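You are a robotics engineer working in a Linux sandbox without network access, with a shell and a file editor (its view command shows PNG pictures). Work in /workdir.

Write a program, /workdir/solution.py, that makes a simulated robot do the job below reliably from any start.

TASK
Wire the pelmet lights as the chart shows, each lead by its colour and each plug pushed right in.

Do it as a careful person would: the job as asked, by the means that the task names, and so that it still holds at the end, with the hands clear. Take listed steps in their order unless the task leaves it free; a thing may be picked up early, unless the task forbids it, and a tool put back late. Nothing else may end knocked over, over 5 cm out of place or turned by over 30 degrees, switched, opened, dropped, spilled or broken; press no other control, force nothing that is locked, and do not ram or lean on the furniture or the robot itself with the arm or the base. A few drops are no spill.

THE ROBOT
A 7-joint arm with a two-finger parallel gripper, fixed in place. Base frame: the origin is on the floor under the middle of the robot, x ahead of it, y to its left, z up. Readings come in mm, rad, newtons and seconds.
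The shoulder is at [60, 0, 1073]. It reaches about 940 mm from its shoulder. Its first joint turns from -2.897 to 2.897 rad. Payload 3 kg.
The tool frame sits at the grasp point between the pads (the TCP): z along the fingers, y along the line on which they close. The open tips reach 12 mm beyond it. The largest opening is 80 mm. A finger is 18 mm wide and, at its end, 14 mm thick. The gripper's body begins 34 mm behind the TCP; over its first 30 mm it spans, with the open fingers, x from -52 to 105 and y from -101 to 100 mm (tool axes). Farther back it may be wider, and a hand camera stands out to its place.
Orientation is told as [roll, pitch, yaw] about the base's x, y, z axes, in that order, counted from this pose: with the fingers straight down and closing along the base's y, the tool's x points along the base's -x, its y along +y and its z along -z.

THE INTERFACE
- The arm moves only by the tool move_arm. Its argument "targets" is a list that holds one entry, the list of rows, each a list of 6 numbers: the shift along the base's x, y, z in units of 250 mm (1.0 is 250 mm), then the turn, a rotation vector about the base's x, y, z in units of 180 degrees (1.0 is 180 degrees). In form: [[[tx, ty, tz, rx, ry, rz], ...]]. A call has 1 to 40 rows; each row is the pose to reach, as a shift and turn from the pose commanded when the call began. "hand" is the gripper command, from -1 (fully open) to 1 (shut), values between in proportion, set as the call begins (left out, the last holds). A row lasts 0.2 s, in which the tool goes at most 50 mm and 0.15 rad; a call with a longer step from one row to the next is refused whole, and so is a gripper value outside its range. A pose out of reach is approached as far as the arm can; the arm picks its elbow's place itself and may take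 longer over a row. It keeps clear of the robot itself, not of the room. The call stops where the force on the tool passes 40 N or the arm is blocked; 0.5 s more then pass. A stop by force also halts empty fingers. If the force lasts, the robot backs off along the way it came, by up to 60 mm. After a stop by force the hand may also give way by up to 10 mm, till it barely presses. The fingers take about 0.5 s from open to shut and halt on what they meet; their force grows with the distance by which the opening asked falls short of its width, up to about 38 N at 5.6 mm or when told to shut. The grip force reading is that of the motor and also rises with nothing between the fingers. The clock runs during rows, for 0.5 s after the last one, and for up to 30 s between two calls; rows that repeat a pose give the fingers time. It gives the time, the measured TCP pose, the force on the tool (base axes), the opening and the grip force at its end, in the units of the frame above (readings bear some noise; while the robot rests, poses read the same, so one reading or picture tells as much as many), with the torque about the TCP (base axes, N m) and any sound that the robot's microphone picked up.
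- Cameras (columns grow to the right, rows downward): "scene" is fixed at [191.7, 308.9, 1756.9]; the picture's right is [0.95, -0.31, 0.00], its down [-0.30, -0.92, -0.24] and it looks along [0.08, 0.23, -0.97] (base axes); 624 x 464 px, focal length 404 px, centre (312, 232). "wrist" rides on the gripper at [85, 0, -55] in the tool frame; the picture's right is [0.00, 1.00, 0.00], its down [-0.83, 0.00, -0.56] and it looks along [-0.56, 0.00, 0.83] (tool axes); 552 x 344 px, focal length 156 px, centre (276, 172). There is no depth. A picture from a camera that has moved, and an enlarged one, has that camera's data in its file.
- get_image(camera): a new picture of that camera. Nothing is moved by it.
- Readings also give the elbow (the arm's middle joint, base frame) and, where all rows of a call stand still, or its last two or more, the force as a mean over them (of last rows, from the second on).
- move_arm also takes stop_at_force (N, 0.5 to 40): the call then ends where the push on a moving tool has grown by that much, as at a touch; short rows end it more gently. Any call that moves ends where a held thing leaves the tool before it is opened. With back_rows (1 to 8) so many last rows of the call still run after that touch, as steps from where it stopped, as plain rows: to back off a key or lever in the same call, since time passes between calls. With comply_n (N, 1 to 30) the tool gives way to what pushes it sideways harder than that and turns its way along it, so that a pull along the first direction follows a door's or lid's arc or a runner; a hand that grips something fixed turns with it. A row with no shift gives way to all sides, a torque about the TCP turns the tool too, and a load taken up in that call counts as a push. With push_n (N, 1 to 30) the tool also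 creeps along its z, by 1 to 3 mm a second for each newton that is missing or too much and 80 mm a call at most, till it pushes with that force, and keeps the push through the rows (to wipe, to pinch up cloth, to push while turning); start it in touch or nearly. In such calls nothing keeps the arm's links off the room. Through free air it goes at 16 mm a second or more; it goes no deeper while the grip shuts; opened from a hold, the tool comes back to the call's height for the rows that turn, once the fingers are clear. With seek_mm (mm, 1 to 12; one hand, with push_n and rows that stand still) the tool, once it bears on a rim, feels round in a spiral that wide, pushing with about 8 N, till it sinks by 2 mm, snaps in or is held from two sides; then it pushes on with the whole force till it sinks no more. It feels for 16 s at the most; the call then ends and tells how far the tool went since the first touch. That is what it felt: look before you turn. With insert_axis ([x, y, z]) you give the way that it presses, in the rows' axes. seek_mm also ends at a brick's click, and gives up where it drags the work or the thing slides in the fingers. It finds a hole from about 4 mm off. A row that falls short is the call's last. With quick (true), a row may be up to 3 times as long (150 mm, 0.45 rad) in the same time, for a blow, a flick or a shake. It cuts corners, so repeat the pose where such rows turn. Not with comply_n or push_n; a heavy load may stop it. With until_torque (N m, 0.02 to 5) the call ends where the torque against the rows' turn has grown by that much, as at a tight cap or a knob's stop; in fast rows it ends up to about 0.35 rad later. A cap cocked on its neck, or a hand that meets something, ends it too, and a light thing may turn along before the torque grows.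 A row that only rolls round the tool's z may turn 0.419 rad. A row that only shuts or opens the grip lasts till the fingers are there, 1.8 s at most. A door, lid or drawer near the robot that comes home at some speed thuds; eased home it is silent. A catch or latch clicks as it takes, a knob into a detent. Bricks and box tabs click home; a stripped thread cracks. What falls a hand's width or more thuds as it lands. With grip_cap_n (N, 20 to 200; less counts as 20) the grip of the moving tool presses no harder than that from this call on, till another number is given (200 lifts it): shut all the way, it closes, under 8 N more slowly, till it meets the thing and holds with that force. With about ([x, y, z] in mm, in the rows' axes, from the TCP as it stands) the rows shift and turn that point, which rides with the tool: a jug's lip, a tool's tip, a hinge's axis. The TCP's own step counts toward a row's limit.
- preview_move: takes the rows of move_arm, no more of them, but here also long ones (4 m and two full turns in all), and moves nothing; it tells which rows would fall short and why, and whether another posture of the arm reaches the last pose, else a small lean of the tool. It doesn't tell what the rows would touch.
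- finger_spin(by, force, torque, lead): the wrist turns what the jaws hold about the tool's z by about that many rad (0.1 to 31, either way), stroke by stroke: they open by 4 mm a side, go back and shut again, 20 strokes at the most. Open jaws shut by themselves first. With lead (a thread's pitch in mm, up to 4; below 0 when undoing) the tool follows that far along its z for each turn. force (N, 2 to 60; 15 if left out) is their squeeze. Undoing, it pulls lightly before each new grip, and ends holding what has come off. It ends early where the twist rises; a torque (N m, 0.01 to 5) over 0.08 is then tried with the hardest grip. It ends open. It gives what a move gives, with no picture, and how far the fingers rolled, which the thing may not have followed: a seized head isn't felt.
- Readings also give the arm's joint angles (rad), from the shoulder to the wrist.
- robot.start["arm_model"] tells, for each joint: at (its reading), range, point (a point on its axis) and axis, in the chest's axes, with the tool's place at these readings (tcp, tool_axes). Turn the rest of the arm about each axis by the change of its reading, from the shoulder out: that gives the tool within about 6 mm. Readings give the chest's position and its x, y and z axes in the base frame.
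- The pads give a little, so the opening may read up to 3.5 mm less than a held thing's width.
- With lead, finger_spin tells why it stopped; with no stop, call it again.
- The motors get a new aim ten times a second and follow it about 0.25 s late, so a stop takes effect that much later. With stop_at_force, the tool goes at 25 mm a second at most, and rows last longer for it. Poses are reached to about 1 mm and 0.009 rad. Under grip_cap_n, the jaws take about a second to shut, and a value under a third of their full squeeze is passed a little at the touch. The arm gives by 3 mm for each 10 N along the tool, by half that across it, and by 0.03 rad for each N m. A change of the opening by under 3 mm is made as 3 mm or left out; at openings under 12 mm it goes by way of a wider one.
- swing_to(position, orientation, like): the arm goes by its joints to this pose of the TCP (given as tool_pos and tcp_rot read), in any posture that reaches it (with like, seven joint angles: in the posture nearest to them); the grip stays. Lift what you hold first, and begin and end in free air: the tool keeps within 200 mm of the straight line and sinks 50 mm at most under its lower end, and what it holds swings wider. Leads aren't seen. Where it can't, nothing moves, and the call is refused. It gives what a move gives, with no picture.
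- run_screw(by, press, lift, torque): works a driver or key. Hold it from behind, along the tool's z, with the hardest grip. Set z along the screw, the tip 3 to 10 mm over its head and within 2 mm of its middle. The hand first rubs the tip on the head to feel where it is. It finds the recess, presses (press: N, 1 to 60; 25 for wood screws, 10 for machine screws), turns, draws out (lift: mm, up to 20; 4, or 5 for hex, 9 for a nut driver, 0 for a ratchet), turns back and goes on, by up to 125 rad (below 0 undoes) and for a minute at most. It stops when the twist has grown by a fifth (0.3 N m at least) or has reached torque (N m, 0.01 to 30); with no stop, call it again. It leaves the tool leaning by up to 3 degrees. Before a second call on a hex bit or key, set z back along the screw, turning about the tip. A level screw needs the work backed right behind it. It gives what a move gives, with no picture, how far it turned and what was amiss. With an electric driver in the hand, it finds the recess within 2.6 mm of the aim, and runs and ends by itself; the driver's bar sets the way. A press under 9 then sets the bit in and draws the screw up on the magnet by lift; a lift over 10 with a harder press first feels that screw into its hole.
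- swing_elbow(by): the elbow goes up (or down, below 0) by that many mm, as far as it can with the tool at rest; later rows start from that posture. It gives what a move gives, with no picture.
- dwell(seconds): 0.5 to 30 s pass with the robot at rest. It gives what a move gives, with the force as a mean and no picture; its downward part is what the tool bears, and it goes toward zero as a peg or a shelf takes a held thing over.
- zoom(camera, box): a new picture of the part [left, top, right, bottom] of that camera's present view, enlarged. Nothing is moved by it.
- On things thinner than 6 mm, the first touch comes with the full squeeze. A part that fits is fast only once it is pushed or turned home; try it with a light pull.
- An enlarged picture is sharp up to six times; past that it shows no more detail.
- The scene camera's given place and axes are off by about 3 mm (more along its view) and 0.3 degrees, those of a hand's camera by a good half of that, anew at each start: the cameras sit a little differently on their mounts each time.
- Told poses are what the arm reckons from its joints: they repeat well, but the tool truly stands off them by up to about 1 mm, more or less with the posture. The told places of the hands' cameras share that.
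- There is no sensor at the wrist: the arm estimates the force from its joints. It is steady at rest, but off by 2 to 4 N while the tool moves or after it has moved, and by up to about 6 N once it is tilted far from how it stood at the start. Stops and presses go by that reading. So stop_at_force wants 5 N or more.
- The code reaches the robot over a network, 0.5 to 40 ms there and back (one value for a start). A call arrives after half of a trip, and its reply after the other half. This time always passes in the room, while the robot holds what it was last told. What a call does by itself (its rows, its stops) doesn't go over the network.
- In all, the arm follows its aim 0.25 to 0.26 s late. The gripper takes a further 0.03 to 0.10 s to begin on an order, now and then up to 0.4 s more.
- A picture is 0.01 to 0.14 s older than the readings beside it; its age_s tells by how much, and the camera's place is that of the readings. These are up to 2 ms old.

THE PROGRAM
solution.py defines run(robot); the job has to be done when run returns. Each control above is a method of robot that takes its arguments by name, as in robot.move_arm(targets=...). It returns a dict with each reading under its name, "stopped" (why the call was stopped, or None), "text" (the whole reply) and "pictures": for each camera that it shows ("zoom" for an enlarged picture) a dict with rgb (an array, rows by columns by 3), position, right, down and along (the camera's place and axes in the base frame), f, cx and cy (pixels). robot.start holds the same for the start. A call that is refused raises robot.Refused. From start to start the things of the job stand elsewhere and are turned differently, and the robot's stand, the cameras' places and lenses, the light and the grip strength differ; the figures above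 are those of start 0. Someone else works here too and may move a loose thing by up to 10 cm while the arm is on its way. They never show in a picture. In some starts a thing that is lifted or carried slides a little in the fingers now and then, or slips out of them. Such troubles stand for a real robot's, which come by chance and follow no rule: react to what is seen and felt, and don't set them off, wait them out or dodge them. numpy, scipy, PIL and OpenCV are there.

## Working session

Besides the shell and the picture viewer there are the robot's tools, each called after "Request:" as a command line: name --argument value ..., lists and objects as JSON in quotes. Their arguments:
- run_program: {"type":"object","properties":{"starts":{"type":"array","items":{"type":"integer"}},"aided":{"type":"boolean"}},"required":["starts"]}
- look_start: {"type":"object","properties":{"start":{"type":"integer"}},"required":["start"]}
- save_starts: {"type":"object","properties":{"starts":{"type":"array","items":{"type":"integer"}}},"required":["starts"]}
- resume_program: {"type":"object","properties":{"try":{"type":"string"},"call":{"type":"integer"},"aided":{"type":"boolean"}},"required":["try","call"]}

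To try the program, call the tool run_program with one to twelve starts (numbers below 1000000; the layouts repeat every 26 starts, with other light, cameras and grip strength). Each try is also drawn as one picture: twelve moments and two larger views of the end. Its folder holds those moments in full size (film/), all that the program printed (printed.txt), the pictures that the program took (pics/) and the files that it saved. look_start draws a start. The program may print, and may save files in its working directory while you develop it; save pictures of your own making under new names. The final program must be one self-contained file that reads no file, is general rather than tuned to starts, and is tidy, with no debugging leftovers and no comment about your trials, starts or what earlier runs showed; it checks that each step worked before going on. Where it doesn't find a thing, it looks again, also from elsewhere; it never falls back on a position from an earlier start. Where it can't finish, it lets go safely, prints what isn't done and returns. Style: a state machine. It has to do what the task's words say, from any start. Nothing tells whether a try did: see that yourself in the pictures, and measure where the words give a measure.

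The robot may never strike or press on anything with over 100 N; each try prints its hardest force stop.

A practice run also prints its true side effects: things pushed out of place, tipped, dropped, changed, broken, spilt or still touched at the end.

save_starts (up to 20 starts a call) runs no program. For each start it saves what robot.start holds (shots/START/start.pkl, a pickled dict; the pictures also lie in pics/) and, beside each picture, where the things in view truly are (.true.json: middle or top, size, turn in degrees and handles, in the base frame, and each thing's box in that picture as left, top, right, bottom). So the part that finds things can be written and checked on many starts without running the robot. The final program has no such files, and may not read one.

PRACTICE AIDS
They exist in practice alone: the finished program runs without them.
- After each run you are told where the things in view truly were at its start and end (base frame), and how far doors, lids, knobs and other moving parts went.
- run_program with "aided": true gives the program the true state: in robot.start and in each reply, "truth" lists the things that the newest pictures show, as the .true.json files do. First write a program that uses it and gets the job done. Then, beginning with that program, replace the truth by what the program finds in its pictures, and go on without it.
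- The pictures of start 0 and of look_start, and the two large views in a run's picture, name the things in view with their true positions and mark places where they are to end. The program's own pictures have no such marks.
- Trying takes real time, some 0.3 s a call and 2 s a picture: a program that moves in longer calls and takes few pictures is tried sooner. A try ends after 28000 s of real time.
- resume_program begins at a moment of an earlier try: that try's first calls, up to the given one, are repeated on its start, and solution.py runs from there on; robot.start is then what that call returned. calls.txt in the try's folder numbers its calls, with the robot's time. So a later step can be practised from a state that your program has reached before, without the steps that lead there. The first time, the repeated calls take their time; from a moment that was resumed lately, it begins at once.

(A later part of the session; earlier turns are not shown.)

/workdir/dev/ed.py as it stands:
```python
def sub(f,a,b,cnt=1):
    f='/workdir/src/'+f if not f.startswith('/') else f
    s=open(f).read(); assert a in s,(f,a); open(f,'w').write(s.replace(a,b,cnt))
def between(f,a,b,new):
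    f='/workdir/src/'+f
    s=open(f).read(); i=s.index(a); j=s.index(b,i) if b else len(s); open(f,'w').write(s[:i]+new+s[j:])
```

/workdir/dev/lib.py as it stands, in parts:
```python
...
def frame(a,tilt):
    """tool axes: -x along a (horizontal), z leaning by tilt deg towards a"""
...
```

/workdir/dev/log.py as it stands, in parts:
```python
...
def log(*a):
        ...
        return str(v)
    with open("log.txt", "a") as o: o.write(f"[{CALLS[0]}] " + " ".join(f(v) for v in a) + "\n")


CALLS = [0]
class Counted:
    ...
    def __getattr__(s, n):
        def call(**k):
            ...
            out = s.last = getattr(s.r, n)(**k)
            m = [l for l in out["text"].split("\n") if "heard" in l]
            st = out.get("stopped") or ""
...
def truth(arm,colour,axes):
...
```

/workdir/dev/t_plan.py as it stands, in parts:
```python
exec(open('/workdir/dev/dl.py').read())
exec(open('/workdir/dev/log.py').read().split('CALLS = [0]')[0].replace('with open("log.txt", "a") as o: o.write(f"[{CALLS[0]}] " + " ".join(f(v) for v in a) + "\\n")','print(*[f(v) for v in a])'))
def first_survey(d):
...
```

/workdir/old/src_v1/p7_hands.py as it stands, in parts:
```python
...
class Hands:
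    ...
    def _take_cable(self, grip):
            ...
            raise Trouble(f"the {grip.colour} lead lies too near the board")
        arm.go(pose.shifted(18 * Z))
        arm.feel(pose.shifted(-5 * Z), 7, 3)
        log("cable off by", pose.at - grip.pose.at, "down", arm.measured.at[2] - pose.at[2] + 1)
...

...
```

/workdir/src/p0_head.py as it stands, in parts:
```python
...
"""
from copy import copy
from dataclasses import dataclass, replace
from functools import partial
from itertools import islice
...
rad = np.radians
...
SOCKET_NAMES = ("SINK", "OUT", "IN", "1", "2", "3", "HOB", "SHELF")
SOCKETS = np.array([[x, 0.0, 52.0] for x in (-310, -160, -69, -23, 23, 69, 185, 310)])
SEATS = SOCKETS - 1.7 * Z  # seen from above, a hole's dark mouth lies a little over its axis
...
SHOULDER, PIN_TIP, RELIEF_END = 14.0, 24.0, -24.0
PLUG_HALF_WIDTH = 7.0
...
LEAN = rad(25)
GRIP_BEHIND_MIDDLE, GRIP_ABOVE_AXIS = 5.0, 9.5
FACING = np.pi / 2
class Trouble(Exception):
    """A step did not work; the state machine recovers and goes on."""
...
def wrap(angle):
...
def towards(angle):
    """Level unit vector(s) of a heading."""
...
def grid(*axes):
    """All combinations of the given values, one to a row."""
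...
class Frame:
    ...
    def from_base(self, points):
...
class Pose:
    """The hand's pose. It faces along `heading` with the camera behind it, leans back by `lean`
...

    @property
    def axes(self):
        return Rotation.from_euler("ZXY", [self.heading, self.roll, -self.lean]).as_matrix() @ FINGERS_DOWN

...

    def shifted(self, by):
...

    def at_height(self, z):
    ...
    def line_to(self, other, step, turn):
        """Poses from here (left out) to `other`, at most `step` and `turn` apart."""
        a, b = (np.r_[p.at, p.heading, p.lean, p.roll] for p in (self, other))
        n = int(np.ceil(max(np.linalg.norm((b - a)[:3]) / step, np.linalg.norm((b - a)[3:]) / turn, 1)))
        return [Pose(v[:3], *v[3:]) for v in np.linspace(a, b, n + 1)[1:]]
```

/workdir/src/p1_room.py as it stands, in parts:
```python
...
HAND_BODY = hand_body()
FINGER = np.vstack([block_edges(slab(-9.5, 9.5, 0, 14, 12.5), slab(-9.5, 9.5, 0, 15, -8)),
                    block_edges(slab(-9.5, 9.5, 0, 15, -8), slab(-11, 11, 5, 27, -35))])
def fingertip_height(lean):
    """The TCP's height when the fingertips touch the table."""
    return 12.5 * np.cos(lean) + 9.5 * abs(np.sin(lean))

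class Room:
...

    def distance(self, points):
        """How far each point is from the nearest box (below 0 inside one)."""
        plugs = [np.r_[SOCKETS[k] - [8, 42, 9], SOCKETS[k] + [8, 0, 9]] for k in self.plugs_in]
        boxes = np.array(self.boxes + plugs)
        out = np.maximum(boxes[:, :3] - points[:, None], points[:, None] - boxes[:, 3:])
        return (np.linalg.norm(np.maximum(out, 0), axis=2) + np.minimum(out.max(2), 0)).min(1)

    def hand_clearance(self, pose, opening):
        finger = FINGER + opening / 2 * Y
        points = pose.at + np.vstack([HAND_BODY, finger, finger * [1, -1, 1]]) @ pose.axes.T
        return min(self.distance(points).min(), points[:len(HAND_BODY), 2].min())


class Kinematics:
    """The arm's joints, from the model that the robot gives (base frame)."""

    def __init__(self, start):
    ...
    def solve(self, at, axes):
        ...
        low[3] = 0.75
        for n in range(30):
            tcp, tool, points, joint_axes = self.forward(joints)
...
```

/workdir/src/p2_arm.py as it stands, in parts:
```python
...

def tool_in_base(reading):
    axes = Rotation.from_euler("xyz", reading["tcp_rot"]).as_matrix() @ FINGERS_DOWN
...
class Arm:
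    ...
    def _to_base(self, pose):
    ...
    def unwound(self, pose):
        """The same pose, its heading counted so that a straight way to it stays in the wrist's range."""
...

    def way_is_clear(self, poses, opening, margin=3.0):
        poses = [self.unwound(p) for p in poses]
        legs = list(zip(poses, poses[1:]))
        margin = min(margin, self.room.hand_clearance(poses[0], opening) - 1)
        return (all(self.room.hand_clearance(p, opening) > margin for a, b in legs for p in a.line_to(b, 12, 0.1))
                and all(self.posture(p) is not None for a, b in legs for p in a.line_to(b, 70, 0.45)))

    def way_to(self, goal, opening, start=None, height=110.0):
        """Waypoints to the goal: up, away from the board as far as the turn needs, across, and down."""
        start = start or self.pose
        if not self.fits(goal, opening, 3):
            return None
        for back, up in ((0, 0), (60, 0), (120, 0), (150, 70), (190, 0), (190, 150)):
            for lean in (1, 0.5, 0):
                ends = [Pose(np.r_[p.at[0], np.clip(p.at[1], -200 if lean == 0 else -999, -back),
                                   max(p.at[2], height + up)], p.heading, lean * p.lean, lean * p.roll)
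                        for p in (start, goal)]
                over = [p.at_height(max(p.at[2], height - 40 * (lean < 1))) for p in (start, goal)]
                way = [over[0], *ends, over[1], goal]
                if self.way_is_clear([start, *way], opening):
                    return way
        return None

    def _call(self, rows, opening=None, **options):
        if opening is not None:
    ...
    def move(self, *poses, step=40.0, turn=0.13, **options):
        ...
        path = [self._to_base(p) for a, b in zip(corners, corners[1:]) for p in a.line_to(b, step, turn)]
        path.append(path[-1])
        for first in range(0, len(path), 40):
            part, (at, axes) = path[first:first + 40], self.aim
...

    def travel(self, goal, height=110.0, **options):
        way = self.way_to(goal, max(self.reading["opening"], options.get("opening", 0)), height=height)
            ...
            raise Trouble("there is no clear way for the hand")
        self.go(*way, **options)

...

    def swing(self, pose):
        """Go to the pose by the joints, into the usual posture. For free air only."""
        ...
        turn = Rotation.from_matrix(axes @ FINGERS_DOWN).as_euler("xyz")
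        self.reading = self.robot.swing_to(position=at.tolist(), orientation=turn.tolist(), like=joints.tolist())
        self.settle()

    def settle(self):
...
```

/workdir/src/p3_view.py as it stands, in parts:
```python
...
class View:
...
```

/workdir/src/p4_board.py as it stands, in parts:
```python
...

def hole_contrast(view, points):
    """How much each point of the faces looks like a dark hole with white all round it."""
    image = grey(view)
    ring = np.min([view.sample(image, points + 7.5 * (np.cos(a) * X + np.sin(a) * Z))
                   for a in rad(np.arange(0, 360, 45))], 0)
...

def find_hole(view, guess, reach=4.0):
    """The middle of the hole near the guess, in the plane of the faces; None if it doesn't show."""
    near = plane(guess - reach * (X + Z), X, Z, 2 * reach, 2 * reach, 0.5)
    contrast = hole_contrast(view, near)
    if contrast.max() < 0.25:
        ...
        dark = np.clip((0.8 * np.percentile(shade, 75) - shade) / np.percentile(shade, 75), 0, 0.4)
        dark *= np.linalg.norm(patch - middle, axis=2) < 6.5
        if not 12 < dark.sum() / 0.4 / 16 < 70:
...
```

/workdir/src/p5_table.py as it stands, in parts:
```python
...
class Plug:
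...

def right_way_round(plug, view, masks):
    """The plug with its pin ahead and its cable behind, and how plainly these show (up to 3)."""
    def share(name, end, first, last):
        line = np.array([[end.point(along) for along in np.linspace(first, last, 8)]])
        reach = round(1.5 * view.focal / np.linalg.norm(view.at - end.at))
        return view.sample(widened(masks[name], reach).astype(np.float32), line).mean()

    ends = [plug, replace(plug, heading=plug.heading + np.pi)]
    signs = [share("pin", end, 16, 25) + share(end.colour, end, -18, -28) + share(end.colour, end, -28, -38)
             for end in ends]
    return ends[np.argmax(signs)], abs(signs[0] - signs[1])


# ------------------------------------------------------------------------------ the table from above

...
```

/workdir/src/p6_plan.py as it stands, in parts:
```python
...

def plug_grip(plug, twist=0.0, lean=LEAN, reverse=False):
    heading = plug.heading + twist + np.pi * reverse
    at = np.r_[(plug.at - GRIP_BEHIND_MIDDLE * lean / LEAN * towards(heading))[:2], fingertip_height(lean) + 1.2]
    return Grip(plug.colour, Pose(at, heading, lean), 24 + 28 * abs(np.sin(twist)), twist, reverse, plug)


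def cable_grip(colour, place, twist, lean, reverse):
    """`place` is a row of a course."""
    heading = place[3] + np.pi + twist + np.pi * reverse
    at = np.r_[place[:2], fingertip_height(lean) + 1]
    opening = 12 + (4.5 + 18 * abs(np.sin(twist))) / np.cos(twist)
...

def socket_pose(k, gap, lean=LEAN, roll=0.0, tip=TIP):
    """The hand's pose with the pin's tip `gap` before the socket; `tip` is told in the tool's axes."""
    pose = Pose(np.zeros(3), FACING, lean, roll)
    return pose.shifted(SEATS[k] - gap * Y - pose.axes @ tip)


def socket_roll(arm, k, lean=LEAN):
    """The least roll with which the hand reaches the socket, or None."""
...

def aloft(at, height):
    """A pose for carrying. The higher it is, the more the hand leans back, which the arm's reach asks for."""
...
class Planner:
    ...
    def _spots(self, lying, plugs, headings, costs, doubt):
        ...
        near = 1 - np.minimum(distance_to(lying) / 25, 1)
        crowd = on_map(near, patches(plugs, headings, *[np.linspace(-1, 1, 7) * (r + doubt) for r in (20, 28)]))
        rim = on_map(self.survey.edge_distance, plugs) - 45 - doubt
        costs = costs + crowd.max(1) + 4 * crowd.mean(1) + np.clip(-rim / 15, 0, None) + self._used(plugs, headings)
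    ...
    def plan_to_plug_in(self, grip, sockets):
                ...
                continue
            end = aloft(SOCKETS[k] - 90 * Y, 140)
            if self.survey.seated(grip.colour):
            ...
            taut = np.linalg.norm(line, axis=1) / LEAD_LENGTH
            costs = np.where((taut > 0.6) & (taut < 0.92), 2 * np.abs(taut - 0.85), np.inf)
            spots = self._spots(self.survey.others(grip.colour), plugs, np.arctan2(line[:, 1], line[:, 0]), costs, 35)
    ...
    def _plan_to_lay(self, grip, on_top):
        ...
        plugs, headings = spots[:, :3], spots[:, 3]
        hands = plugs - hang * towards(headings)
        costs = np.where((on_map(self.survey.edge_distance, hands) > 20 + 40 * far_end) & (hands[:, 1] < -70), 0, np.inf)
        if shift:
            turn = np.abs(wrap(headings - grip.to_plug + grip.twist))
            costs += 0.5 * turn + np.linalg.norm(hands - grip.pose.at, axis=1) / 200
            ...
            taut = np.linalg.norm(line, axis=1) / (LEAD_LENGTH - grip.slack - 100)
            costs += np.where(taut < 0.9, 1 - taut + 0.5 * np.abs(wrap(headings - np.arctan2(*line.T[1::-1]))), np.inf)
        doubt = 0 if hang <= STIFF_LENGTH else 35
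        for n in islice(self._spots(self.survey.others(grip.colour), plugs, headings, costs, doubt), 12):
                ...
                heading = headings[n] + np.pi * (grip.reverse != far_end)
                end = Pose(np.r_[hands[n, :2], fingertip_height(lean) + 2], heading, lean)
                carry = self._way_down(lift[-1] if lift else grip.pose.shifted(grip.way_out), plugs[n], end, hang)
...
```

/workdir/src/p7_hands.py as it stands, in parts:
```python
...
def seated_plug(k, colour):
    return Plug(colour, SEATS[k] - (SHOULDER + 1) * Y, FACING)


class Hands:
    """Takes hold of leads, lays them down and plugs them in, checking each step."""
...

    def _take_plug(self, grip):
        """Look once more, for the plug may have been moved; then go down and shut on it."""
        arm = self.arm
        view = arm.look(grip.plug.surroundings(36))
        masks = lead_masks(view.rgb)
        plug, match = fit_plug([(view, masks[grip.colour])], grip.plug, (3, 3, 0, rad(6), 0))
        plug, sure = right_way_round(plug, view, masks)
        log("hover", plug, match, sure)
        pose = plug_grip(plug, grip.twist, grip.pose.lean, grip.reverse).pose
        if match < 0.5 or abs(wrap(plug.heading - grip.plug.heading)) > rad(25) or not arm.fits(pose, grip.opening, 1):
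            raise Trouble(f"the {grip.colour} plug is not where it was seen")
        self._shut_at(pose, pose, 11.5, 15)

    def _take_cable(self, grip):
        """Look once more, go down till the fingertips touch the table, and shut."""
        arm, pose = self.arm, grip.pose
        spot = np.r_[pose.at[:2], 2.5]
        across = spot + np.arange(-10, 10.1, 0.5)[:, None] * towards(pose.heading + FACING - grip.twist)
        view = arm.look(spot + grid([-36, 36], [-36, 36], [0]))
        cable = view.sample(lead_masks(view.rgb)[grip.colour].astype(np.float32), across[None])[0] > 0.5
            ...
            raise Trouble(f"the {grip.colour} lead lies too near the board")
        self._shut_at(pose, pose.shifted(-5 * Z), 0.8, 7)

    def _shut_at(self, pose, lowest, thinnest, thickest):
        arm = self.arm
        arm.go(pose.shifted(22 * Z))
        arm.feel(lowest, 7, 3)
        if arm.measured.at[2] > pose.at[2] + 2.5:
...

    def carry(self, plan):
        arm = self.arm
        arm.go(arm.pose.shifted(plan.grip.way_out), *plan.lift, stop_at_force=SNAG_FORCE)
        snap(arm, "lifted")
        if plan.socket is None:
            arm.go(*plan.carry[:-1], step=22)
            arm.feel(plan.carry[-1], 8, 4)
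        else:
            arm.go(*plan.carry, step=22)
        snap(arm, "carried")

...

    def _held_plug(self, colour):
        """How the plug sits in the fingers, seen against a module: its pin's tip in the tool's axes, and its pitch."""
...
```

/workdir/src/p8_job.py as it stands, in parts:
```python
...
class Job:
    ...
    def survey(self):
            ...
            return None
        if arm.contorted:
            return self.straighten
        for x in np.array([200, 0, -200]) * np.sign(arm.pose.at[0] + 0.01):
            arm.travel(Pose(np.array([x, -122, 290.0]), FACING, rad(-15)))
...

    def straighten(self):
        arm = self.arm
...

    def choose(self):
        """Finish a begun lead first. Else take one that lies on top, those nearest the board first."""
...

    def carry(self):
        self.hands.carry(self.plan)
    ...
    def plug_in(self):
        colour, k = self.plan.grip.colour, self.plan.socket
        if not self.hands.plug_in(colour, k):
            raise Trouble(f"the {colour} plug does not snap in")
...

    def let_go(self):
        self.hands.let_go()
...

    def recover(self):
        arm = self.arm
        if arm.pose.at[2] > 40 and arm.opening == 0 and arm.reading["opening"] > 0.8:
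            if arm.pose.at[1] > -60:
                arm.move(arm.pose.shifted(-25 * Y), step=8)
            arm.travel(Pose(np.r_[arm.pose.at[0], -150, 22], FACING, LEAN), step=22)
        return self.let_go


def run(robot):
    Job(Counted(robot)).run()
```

View /workdir/dev/m0.png

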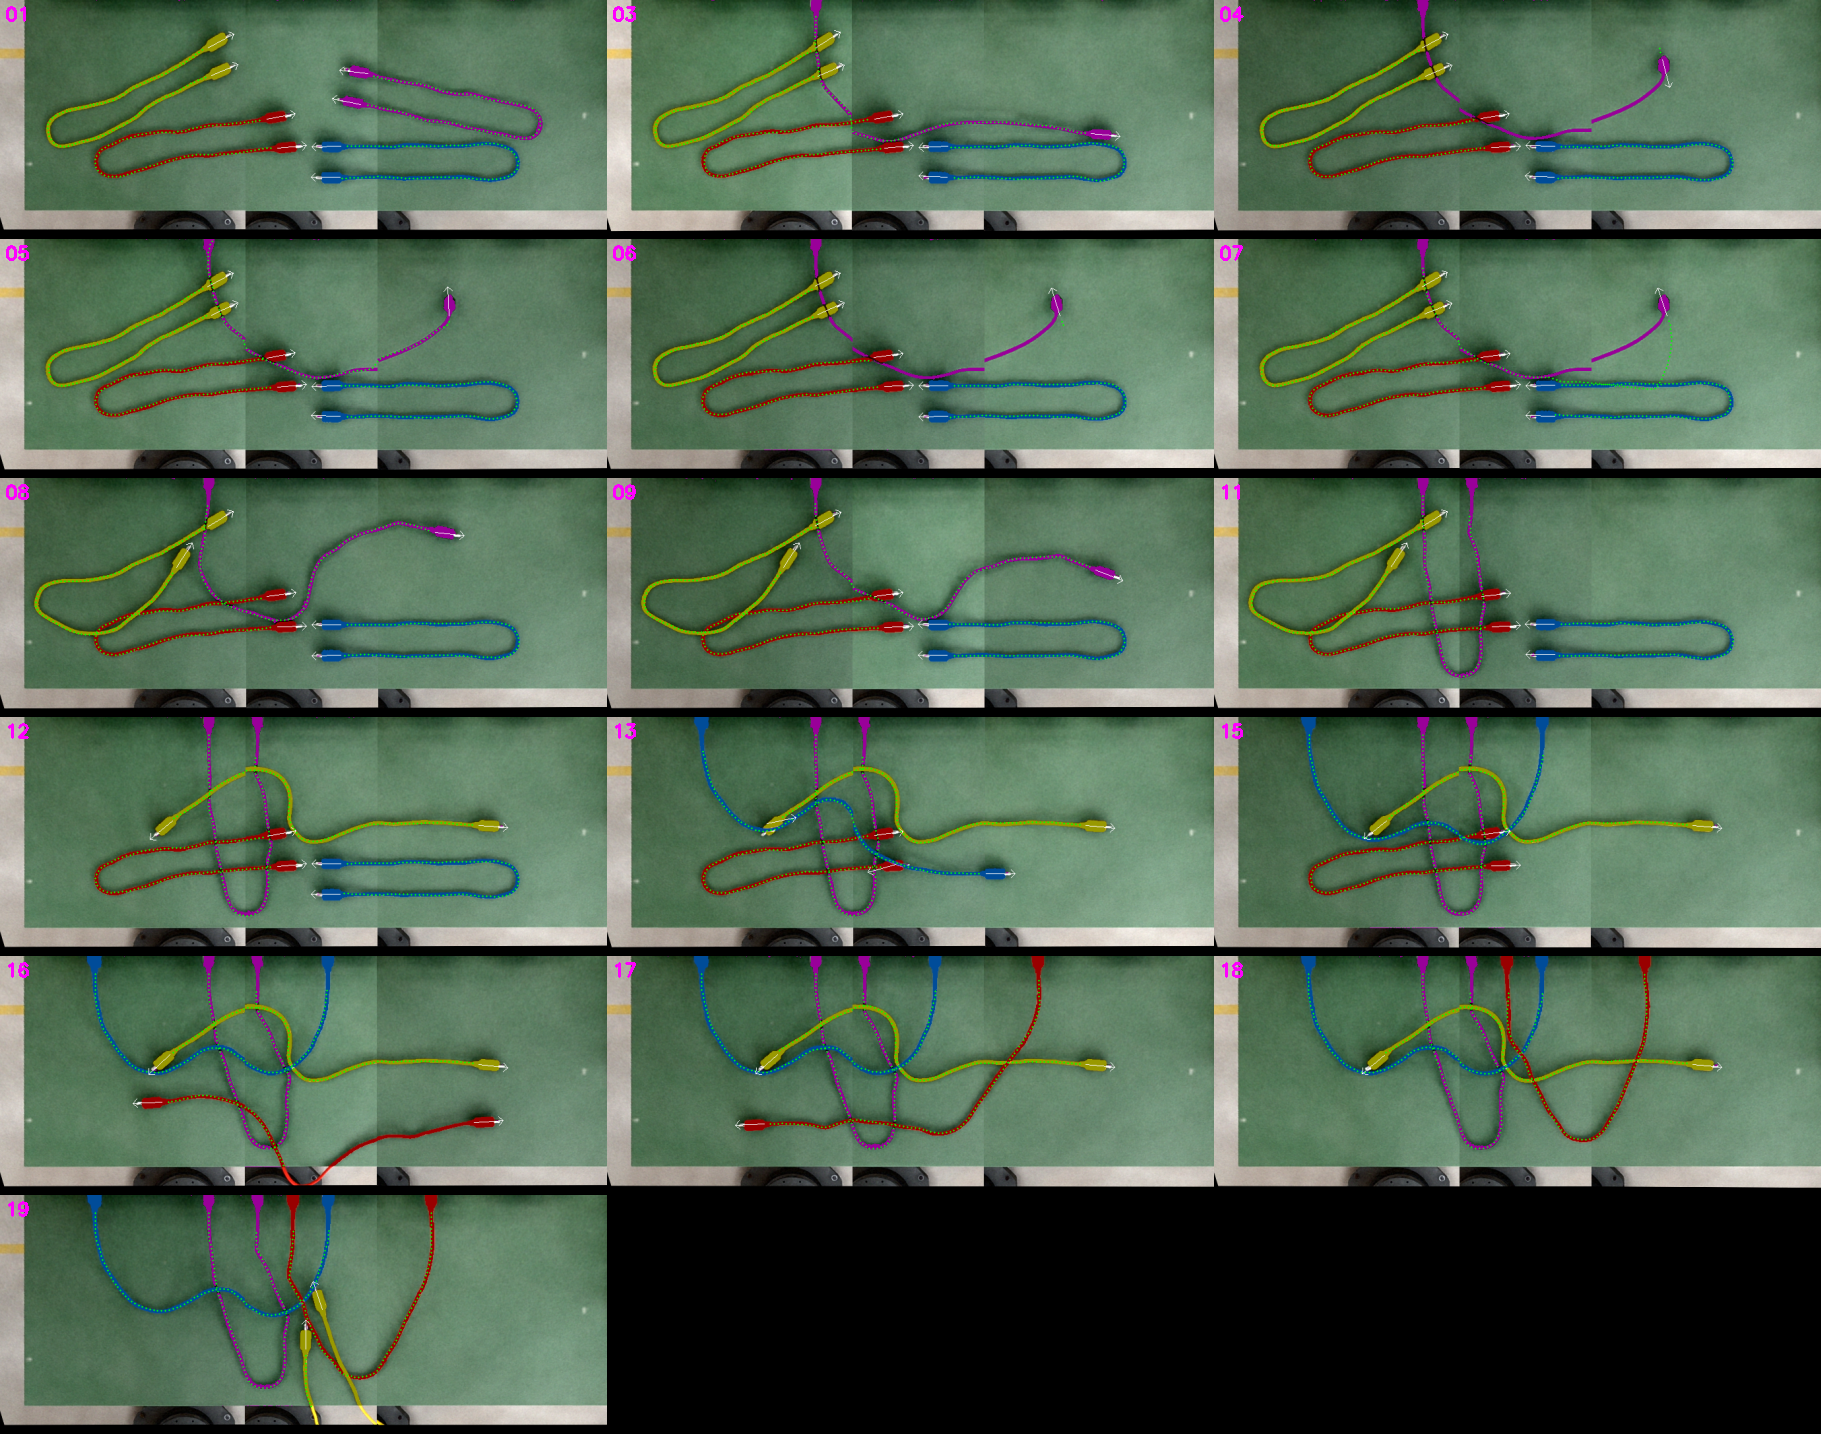

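```bash
cd /workdir && python3 - <<'E'
exec(open('/workdir/dev/ed.py').read())
# heights
between('p0_head.py','SOCKETS = np','LAMPS','SOCKETS = np.array([[x, 0.0, 50.0] for x in (-310, -160, -69, -23, 23, 69, 185, 310)])\n')
sub('p0_head.py','5.0, 9.5','5.0, 8.3')
sub('p1_room.py','return 12.5 * np.cos(lean) + 9.5 * abs(np.sin(lean))','return 12 * np.cos(lean) + 9 * abs(np.sin(lean))')
sub('p0_head.py','''        n = int(np.ceil(max(np.linalg.norm((b - a)[:3]) / step, np.linalg.norm((b - a)[3:]) / turn, 1)))
''','''        n = int(np.ceil(max(np.linalg.norm((b - a)[:3]) / step, np.linalg.norm((b - a)[3:]) / turn) - 1e-6))
''')
sub('p0_head.py','''    @property
    def axes(self):
        return Rotation.from_euler("ZXY"''','''    @cached_property
    def axes(self):
        return Rotation.from_euler("ZXY"''')
sub('p0_head.py','import partial','import cached_property, partial')
between('p1_room.py','    def distance(self','class Kinematics','''    def distance(self, points):
        """How far each point is from the nearest box (below 0 inside one), up to 120."""
        plugs = [(x - 8, -42, z - 9, x + 8, 0, z + 9) for x, _, z in SOCKETS[list(self.plugs_in)]]
        boxes = np.array(self.boxes + plugs)
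        boxes = boxes[np.all((boxes[:, :3] < points.max(0) + 120) & (boxes[:, 3:] > points.min(0) - 120), 1)]
        x, y, z = (np.maximum(boxes[:, i, None] - points[:, i], points[:, i] - boxes[:, i + 3, None]) for i in range(3))
        outside = np.sqrt(np.maximum(x, 0) ** 2 + np.maximum(y, 0) ** 2 + np.maximum(z, 0) ** 2)
        return (outside + np.minimum(np.maximum(np.maximum(x, y), z), 0)).min(0, initial=120)

    def hand_clearance(self, pose, opening):
        finger = FINGER + opening / 2 * Y
        points = pose.at + np.vstack([HAND_BODY, finger, finger * [1, -1, 1]]) @ pose.axes.T
        return min(self.distance(points).min(), points[:len(HAND_BODY), 2].min())


''')
sub('p1_room.py','for n in range(30):','for n in range(22):')
# arm
between('p2_arm.py','    def way_is_clear','    def _call(','''    def way_is_clear(self, poses, opening, margin=3.0):
        poses = [self.unwound(p) for p in poses]
        legs = list(zip(poses, poses[1:]))
        margin = min(margin, self.room.hand_clearance(poses[0], opening) - 1)
        return (all(self.room.hand_clearance(p, opening) > margin for a, b in legs for p in a.line_to(b, 12, 0.1))
                and all(self.posture(p) is not None for a, b in legs for p in a.line_to(b, 70, 0.45)))

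    def way_to(self, goal, opening, start=None, height=110.0):
        """Waypoints to the goal: up, away from the board as far as the turn needs, across, and down."""
        start = start or self.pose
        over = [p.at_height(max(p.at[2], min(height, 85))) for p in (start, goal)]
        if not (self.fits(goal, opening, 3) and self.way_is_clear([start, over[0]], opening)
                and self.way_is_clear([goal, over[1]], opening)):
            return None
        for back, up in ((0, 0), (60, 0), (120, 0), (150, 70), (190, 0), (190, 150)):
            for lean in (1, 0.5, 0):
                ends = [Pose(np.r_[p.at[0], np.clip(p.at[1], -200 if lean == 0 else -999, -back),
                                   max(p.at[2], height + up)], p.heading, lean * p.lean, lean * p.roll) for p in over]
                if self.way_is_clear([over[0], *ends, over[1]], opening):
                    return [over[0], *ends, over[1], goal]
        return None

''')
sub('p2_arm.py','''        path.append(path[-1])
''','''        path.append(self._to_base(corners[-1]))
''')
sub('p2_arm.py','''    def travel(self''','''    def glide(self, *poses, **options):
        """As `go`. Passing a stretched pose, the shoulder or the wrist can flip over, which leaves the
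        joints little room; so in free air the hand goes in short legs, and the posture is set right."""
        corners, leg = [self.pose] + [self.unwound(p) for p in poses], []
        for pose in [p for a, b in zip(corners, corners[1:]) for p in a.line_to(b, 210, 1.0)]:
            leg.append(pose)
            if pose.at[2] > FREE_AIR:
                self.go(*leg, **options)
                leg = []
                usual = self.posture(pose)
                if usual is not None and np.abs(usual - self.reading["joint angles"]).max() > 1.1:
                    log("SWING", pose, self.reading["joint angles"], usual)
                    self.swing(pose)
        if leg or "opening" in options:
            self.go(*leg, **options)

    def travel(self''')
sub('p2_arm.py','        self.go(*way, **options)','        self.glide(*way, **options)')
between('p2_arm.py','    @property\n    def contorted','    def swing','')
sub('p2_arm.py','''        self.reading = self.robot.swing_to(position=at.tolist(), orientation=turn.tolist(), like=joints.tolist())
        self.settle()
''','''        with suppress(self.robot.Refused):
            self.reading = self.robot.swing_to(position=at.tolist(), orientation=turn.tolist(), like=joints.tolist())
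            self.settle()
''')
sub('p2_arm.py','def tool_in_base','FREE_AIR = 195.0\n\n\ndef tool_in_base')
sub('p0_head.py','from copy','from contextlib import suppress\nfrom copy')
# hole
sub('p4_board.py','def hole_contrast(view, points):','def hole_contrast(view, points, rim=7.5):')
sub('p4_board.py','points + 7.5 * (np','points + rim * (np')
sub('p4_board.py','def find_hole(view, guess, reach=4.0):','def find_hole(view, guess, reach, rim=7.5):')
sub('p4_board.py','contrast = hole_contrast(view, near)','contrast = hole_contrast(view, near, rim)')
sub('p4_board.py','middle, axis=2) < 6.5','middle, axis=2) < rim - 1')
# plug direction
between('p5_table.py','def right_way_round','# ------------------------------------------------------------------------------ the table','''def right_way_round(plug, view, masks):
    """The plug with its pin ahead and its cable behind, and how plainly these show (up to 3)."""
    def share(name, end, first, last, wide):
        cuts = np.array([end.point(along) + np.linspace(-wide, wide, 9)[:, None] * towards(end.heading + FACING)
                         for along in np.linspace(first, last, 8)])
        return view.sample(masks[name].astype(np.float32), cuts).max(1).mean()

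    ends = [plug, replace(plug, heading=plug.heading + np.pi, pitch=-plug.pitch)]
    signs = [share("pin", end, 16, 24, 2) + share(end.colour, end, -19, -28, 5) + share(end.colour, end, -28, -38, 10)
             for end in ends]
    return ends[np.argmax(signs)], abs(signs[0] - signs[1])


''')
# plan
sub('p6_plan.py','SEATS[k]','SOCKETS[k]')
sub('p7_hands.py','SEATS[k] - (SHOULDER','SOCKETS[k] - (SHOULDER')
between('p6_plan.py','def plug_grip(','def cable_grip','''def plug_grip(plug, twist=0.0, lean=LEAN, reverse=False):
    """`lean` is counted against the plug: where its pin dips, the hand stands more upright."""
    heading, pitch = plug.heading + twist + np.pi * reverse, -plug.pitch if reverse else plug.pitch
    offset = np.array([-GRIP_BEHIND_MIDDLE * lean / LEAN, 0, GRIP_ABOVE_AXIS if lean else 5.6])
    pose = Pose(plug.at + Rotation.from_euler("ZY", [heading, -pitch]).apply(offset), heading, min(lean + pitch, rad(29)))
    pose = pose.at_height(max(pose.at[2], fingertip_height(pose.lean) + 0.6))
    return Grip(plug.colour, pose, 24 + 28 * abs(np.sin(twist)), twist, reverse, plug)


''')
sub('p6_plan.py','fingertip_height(lean) + 1]','fingertip_height(lean)]')
sub('p6_plan.py','fingertip_height(lean) + 2]','fingertip_height(lean) + 1.5]')
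sub('p6_plan.py','''def socket_pose(k, gap, lean=LEAN, roll=0.0, tip=TIP):
    """The hand's pose with the pin's tip `gap` before the socket; `tip` is told in the tool's axes."""
    pose = Pose(np.zeros(3), FACING, lean, roll)
    return pose.shifted(SOCKETS[k] - gap * Y - pose.axes @ tip)
''','''def socket_pose(hole, gap, lean=LEAN, roll=0.0, tip=TIP):
    """The hand's pose with the pin's tip `gap` before the hole; `tip` is told in the tool's axes."""
    pose = Pose(np.zeros(3), FACING, lean, roll)
    return pose.shifted(hole - gap * Y - pose.axes @ tip)
''')
between('p6_plan.py','def socket_roll','def aloft','''def socket_roll(arm, k):
    """The least roll with which the hand reaches the socket, or None."""
    for roll in rad([0, 7, -7, 14, -14, 20, -20, 26, -26]):
        poses = [socket_pose(SOCKETS[k] + up * Z, gap, LEAN, roll) for gap, up in ((-20, 0), (-10, 0), (14, 0), (14, 50))]
        if arm.posture(poses[0]) is not None and all(arm.fits(pose, 26, 0) for pose in poses[1:]):
            return roll
    return None


''')
sub('p6_plan.py','''        crowd = on_map(near, patches(plugs, headings, *[np.linspace(-1, 1, 7) * (r + doubt) for r in (20, 28)]))
''','''        along, across = np.linspace(-20 - 2 * doubt, 20 + doubt, 9), np.linspace(-28 - doubt / 2, 28 + doubt / 2, 7)
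        crowd = on_map(near, patches(plugs, headings, along, across))
''')
sub('p6_plan.py','costs = np.where((taut > 0.6) & (taut < 0.92), 2 * np.abs(taut - 0.85), np.inf)','costs = np.where((taut > 0.6) & (taut < 0.88), 4 * np.abs(taut - 0.8), np.inf)')
sub('p6_plan.py','''        hands = plugs - hang * towards(headings)
''','''        hands = plugs - (0.92 if far_end else 1) * hang * towards(headings)
''')
sub('p6_plan.py','''        if shift:
            turn''','''        if far_end:
            costs += np.clip(-190 - (hands + plugs)[:, 1] / 2, 0, None) / 50
        if shift:
            turn''')
sub('p6_plan.py','''            costs += np.where(taut < 0.9, 1 - taut + 0.5 * np.abs(wrap(headings - np.arctan2(*line.T[1::-1]))), np.inf)
''','''            bend = np.abs(wrap(headings - np.arctan2(line[:, 1], line[:, 0])))
            costs += np.where(taut < 0.9, 1.5 * (1 - taut) + bend, np.inf)
''')
# hands
between('p7_hands.py','    def _take_plug','    def _take_cable','''    def _take_plug(self, grip):
        """Look from two heights, for the plug may have been moved or stand tilted; then shut on it."""
        arm, plug, sights = self.arm, grip.plug, []
        for spread, dips in (((3, 3, 0, rad(6), rad(5)), (0, 20, 40)), ((2, 1, 2, rad(3), rad(4)), (0,))):
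            view = arm.look(plug.surroundings(36))
            masks = lead_masks(view.rgb)
            sights.append((view, masks[grip.colour]))
            guesses = [replace(plug, at=plug.at + dip / 5 * Z, pitch=plug.pitch - rad(dip)) for dip in dips]
            plug, match = max((fit_plug(sights, guess, spread) for guess in guesses), key=lambda fit: fit[1])
            log("hover", plug, match, right_way_round(plug, view, masks)[1])
            pose = plug_grip(plug, grip.twist, grip.pose.lean, grip.reverse).pose
            if match < 0.5 or right_way_round(plug, view, masks)[0] is not plug:
                raise Trouble(f"the {grip.colour} plug is not where it was seen")
            if not arm.way_is_clear([arm.pose, pose.shifted(24 * Z), pose], grip.opening, 1):
                raise Trouble(f"the {grip.colour} plug lies out of reach")
            arm.go(pose.shifted(24 * Z))
        self._shut_at(pose, pose, 11.5, 15)

''')
sub('p7_hands.py','''        self._shut_at(pose, pose.shifted(-5 * Z), 0.8, 7)''','''        arm.go(pose.shifted(18 * Z))
        self._shut_at(pose, pose.shifted(-5 * Z), 0.8, 7)''')
sub('p7_hands.py','''        arm.go(pose.shifted(22 * Z))
''','')
between('p7_hands.py','    def carry(self','    def let_go','''    def carry(self, plan):
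        arm = self.arm
        arm.glide(arm.pose.shifted(plan.grip.way_out), *plan.lift, stop_at_force=SNAG_FORCE)
        if plan.socket is None:
            arm.glide(*plan.carry[:-1], step=25)
            arm.feel(plan.carry[-1], 8, 4)
        else:
            arm.glide(*plan.carry, step=25)

''')
between('p7_hands.py','    def _held_plug',None,'''    def _look_along_plug(self, pose):
        """A picture from that pose, and the same told in the axes of a well held plug, from the TCP."""
        self.arm.go(pose, step=10)
        pose = self.arm.measured
        axes = pose.axes @ Pose(0, 0.0, LEAN).axes.T
        view = self.arm.look(pose.at + grid([0], [-20, 20], [-22, 14]) @ axes.T)
        truth(self.arm, axes)
        return view, view.told_in(pose.at, axes)

    def _sight(self, k, roll):
        """Where the hole is, and how the plug sits in the fingers: its tip in the tool's axes, and its pitch.

        The plug's rear lower edge shows against the white module from above the hole, and its front
        upper edge from below, where the hole shows between the fingers too.
        """
        start = np.array([GRIP_BEHIND_MIDDLE, 0, -GRIP_ABOVE_AXIS])
        _, view = self._look_along_plug(socket_pose(SOCKETS[k] + 11 * Z, STANDOFF, LEAN, roll))
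        below = min(depth_of_white(view, start + [-13, side, 0], -Z) for side in (-5, 5))
        board_view, view = self._look_along_plug(socket_pose(SOCKETS[k] - 13 * Z, STANDOFF, LEAN, roll))
        above = depth_of_white(view, start + 13 * X, Z)
        hole = find_hole(board_view, SOCKETS[k], 4, 6.0)
        pitch = np.arcsin(np.clip((above + below - 2 * PLUG_HALF_WIDTH) / 26, -0.3, 0.3))
        tip = start + [PIN_TIP, 0, np.clip(above - PLUG_HALF_WIDTH, -6, 8) + (PIN_TIP - 13) * np.sin(pitch)]
        log("held", "below", below, "above", above, "z", start[2] + (above - below) / 2, "pitch", np.degrees(pitch), "tip", tip[2], "hole", hole if hole is None else hole - SOCKETS[k])
        return SOCKETS[k] if hole is None else hole, tip @ Pose(0, 0.0, LEAN).axes, pitch

    def plug_in(self, k):
        """True once the plug has snapped in. If it won't, it is tried a little higher and lower."""
        arm, roll = self.arm, socket_roll(self.arm, k)
        arm.travel(socket_pose(SOCKETS[k] + 11 * Z, STANDOFF, LEAN, roll), step=22)
        for up in (0, 2.5, -2.5, 5):
            if arm.reading["opening"] < 11:
                raise Trouble("the plug has slipped")
            hole, tip, pitch = self._sight(k, roll)
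            leans = [lean for lean in np.linspace(np.clip(LEAN - pitch, rad(19), rad(35)), LEAN, 4)
                     if arm.fits(socket_pose(hole, HOME, lean, roll, tip), 26, 0)] + [LEAN]
            arm.go(socket_pose(hole + up * Z, 6, leans[0], roll, tip), step=8)
            if self._press(hole, tip):
                return True
            arm.go(arm.pose.shifted(-18 * Y), step=5)
        return False

    def _press(self, hole, tip):
        """Push straight on, and harder if the pin is in the hole. True once it has snapped in."""
        arm = self.arm
        goal = arm.pose.shifted(36 * Y)
        for force in (22, 33):
            arm.feel(goal, force, 1.5)
            depth = (arm.measured.at + arm.measured.axes @ tip)[1]
            log("pressed", force, arm.snapped, arm.measured.at + arm.measured.axes @ tip - hole)
            if arm.snapped or depth < 3:
                break
        return arm.snapped
''')
sub('p7_hands.py','class Hands:','''def depth_of_white(view, start, direction):
    """How far from the start the white module begins to show."""
    steps = np.arange(0, 18, 0.1)
    lines = start + steps[:, None, None] * direction + np.linspace(-0.6, 0.6, 3)[:, None] * Y
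    white = view.sample(view.rgb.min(2).astype(np.float32), lines).mean(1)
    level = white.min() + 0.55 * (max(white.max(), 0.6 * np.percentile(view.rgb.min(2), 85)) - white.min())
    shows = np.convolve(white > level, np.ones(10), "valid") == 10
    return steps[shows.argmax() if shows.any() else -1]


class Hands:''')
# job
sub('p8_job.py','''        if arm.contorted:
            return self.straighten
''','')
between('p8_job.py','    def straighten','    def choose','')
sub('p8_job.py','self.hands.plug_in(colour, k)','self.hands.plug_in(k)')
between('p8_job.py','    def recover','def run(robot)','''    def recover(self):
        """Put down what the hand holds, let go, and get back into free air."""
        arm = self.arm
        if arm.opening == 0 and arm.reading["opening"] > 0.8 and arm.pose.at[2] > 25:
            with suppress(Trouble):
                self.hands.put_down()
        with suppress(Trouble):
            self.hands.let_go()
        x, y, z = arm.pose.at
        arm.move(arm.pose.at_height(max(z, 70)), replace(arm.pose, at=np.array([x, min(y, -130), max(z, 170)])), step=25)
        arm.swing(aloft(np.array([np.clip(x, -150, 150), -190]), 300))
        return self.survey


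''')
sub('p7_hands.py','    def let_go','''    def put_down(self):
        """Lay what the hand holds on the table before the board; a hanging lead is laid out lengthwise."""
        arm = self.arm
        x, y, z = arm.pose.at
        if z > 420:
            end = np.array([x - 420 * np.sign(x + 0.01), -150, 120])
            arm.glide(*[aloft(p, p[2]) for p in (*arc(np.array([x, -170, 7]), end, z), end)], stop_at_force=SNAG_FORCE)
        end = Pose(np.r_[np.clip(arm.pose.at[0], -330, 330), -125, fingertip_height(LEAN) + 3], FACING, LEAN)
        arm.travel(end.shifted(15 * Z), height=75, stop_at_force=SNAG_FORCE)
        arm.feel(end, 8, 4)

    def let_go''')
s=open('dev/log.py').read()
s=s[:s.index('SNAPS=')]+'''def truth(arm,axes):
    m=arm.measured
    for t in arm.robot.last.get('truth',[]):
        if t['name'].endswith(' plug') and np.linalg.norm(arm.frame.from_base(t['centre'])-m.at)<25:
            log("   truth",(arm.frame.from_base(t['centre'])-m.at)@axes)
'''
s=s.replace('> 2400','> 4000').replace('f"[{CALLS[0]}] "','f"[{CALLS[0]}] "').replace('''            m = [l for''','''            with open("joints.txt","a") as o: o.write(f"{CALLS[0]} {n} real {time.time()-CALLS[1]:.0f} cpu {time.process_time():.0f} sim {out.get('time')} {out.get('joint angles')}\\n")
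            m = [l for''')
open('dev/log.py','w').write(s)
E
./build.sh dev/log.py; python3 dev/t_plan.py runs/010_start{14,20} runs/012_start0 2>&1 | grep -v option
```

```text
1502 solution.py
== runs/010_start14
spot [360.0, -190.0, 7.0] 0.00 hang 453.00 shift False
PLAN yellow (-275.9,-92.6,14.7 h34 l25 r0) slack 150.00 twist 0.00 False to None
time 2.7
== runs/010_start20
spot [-40.0, -130.0, 7.0] 45.00 hang 0.00 shift True
PLAN yellow (-103.6,-79.6,15.3 h133 l25 r0) slack 0.00 twist -35.00 True to None
time 2.8
== runs/012_start0
spot [340.0, -155.0, 7.0] 0.86
PLAN black (81.5,-113.8,15.3 h167 l25 r0) slack 0.00 twist 0.00 False to 1
time 2.3
```

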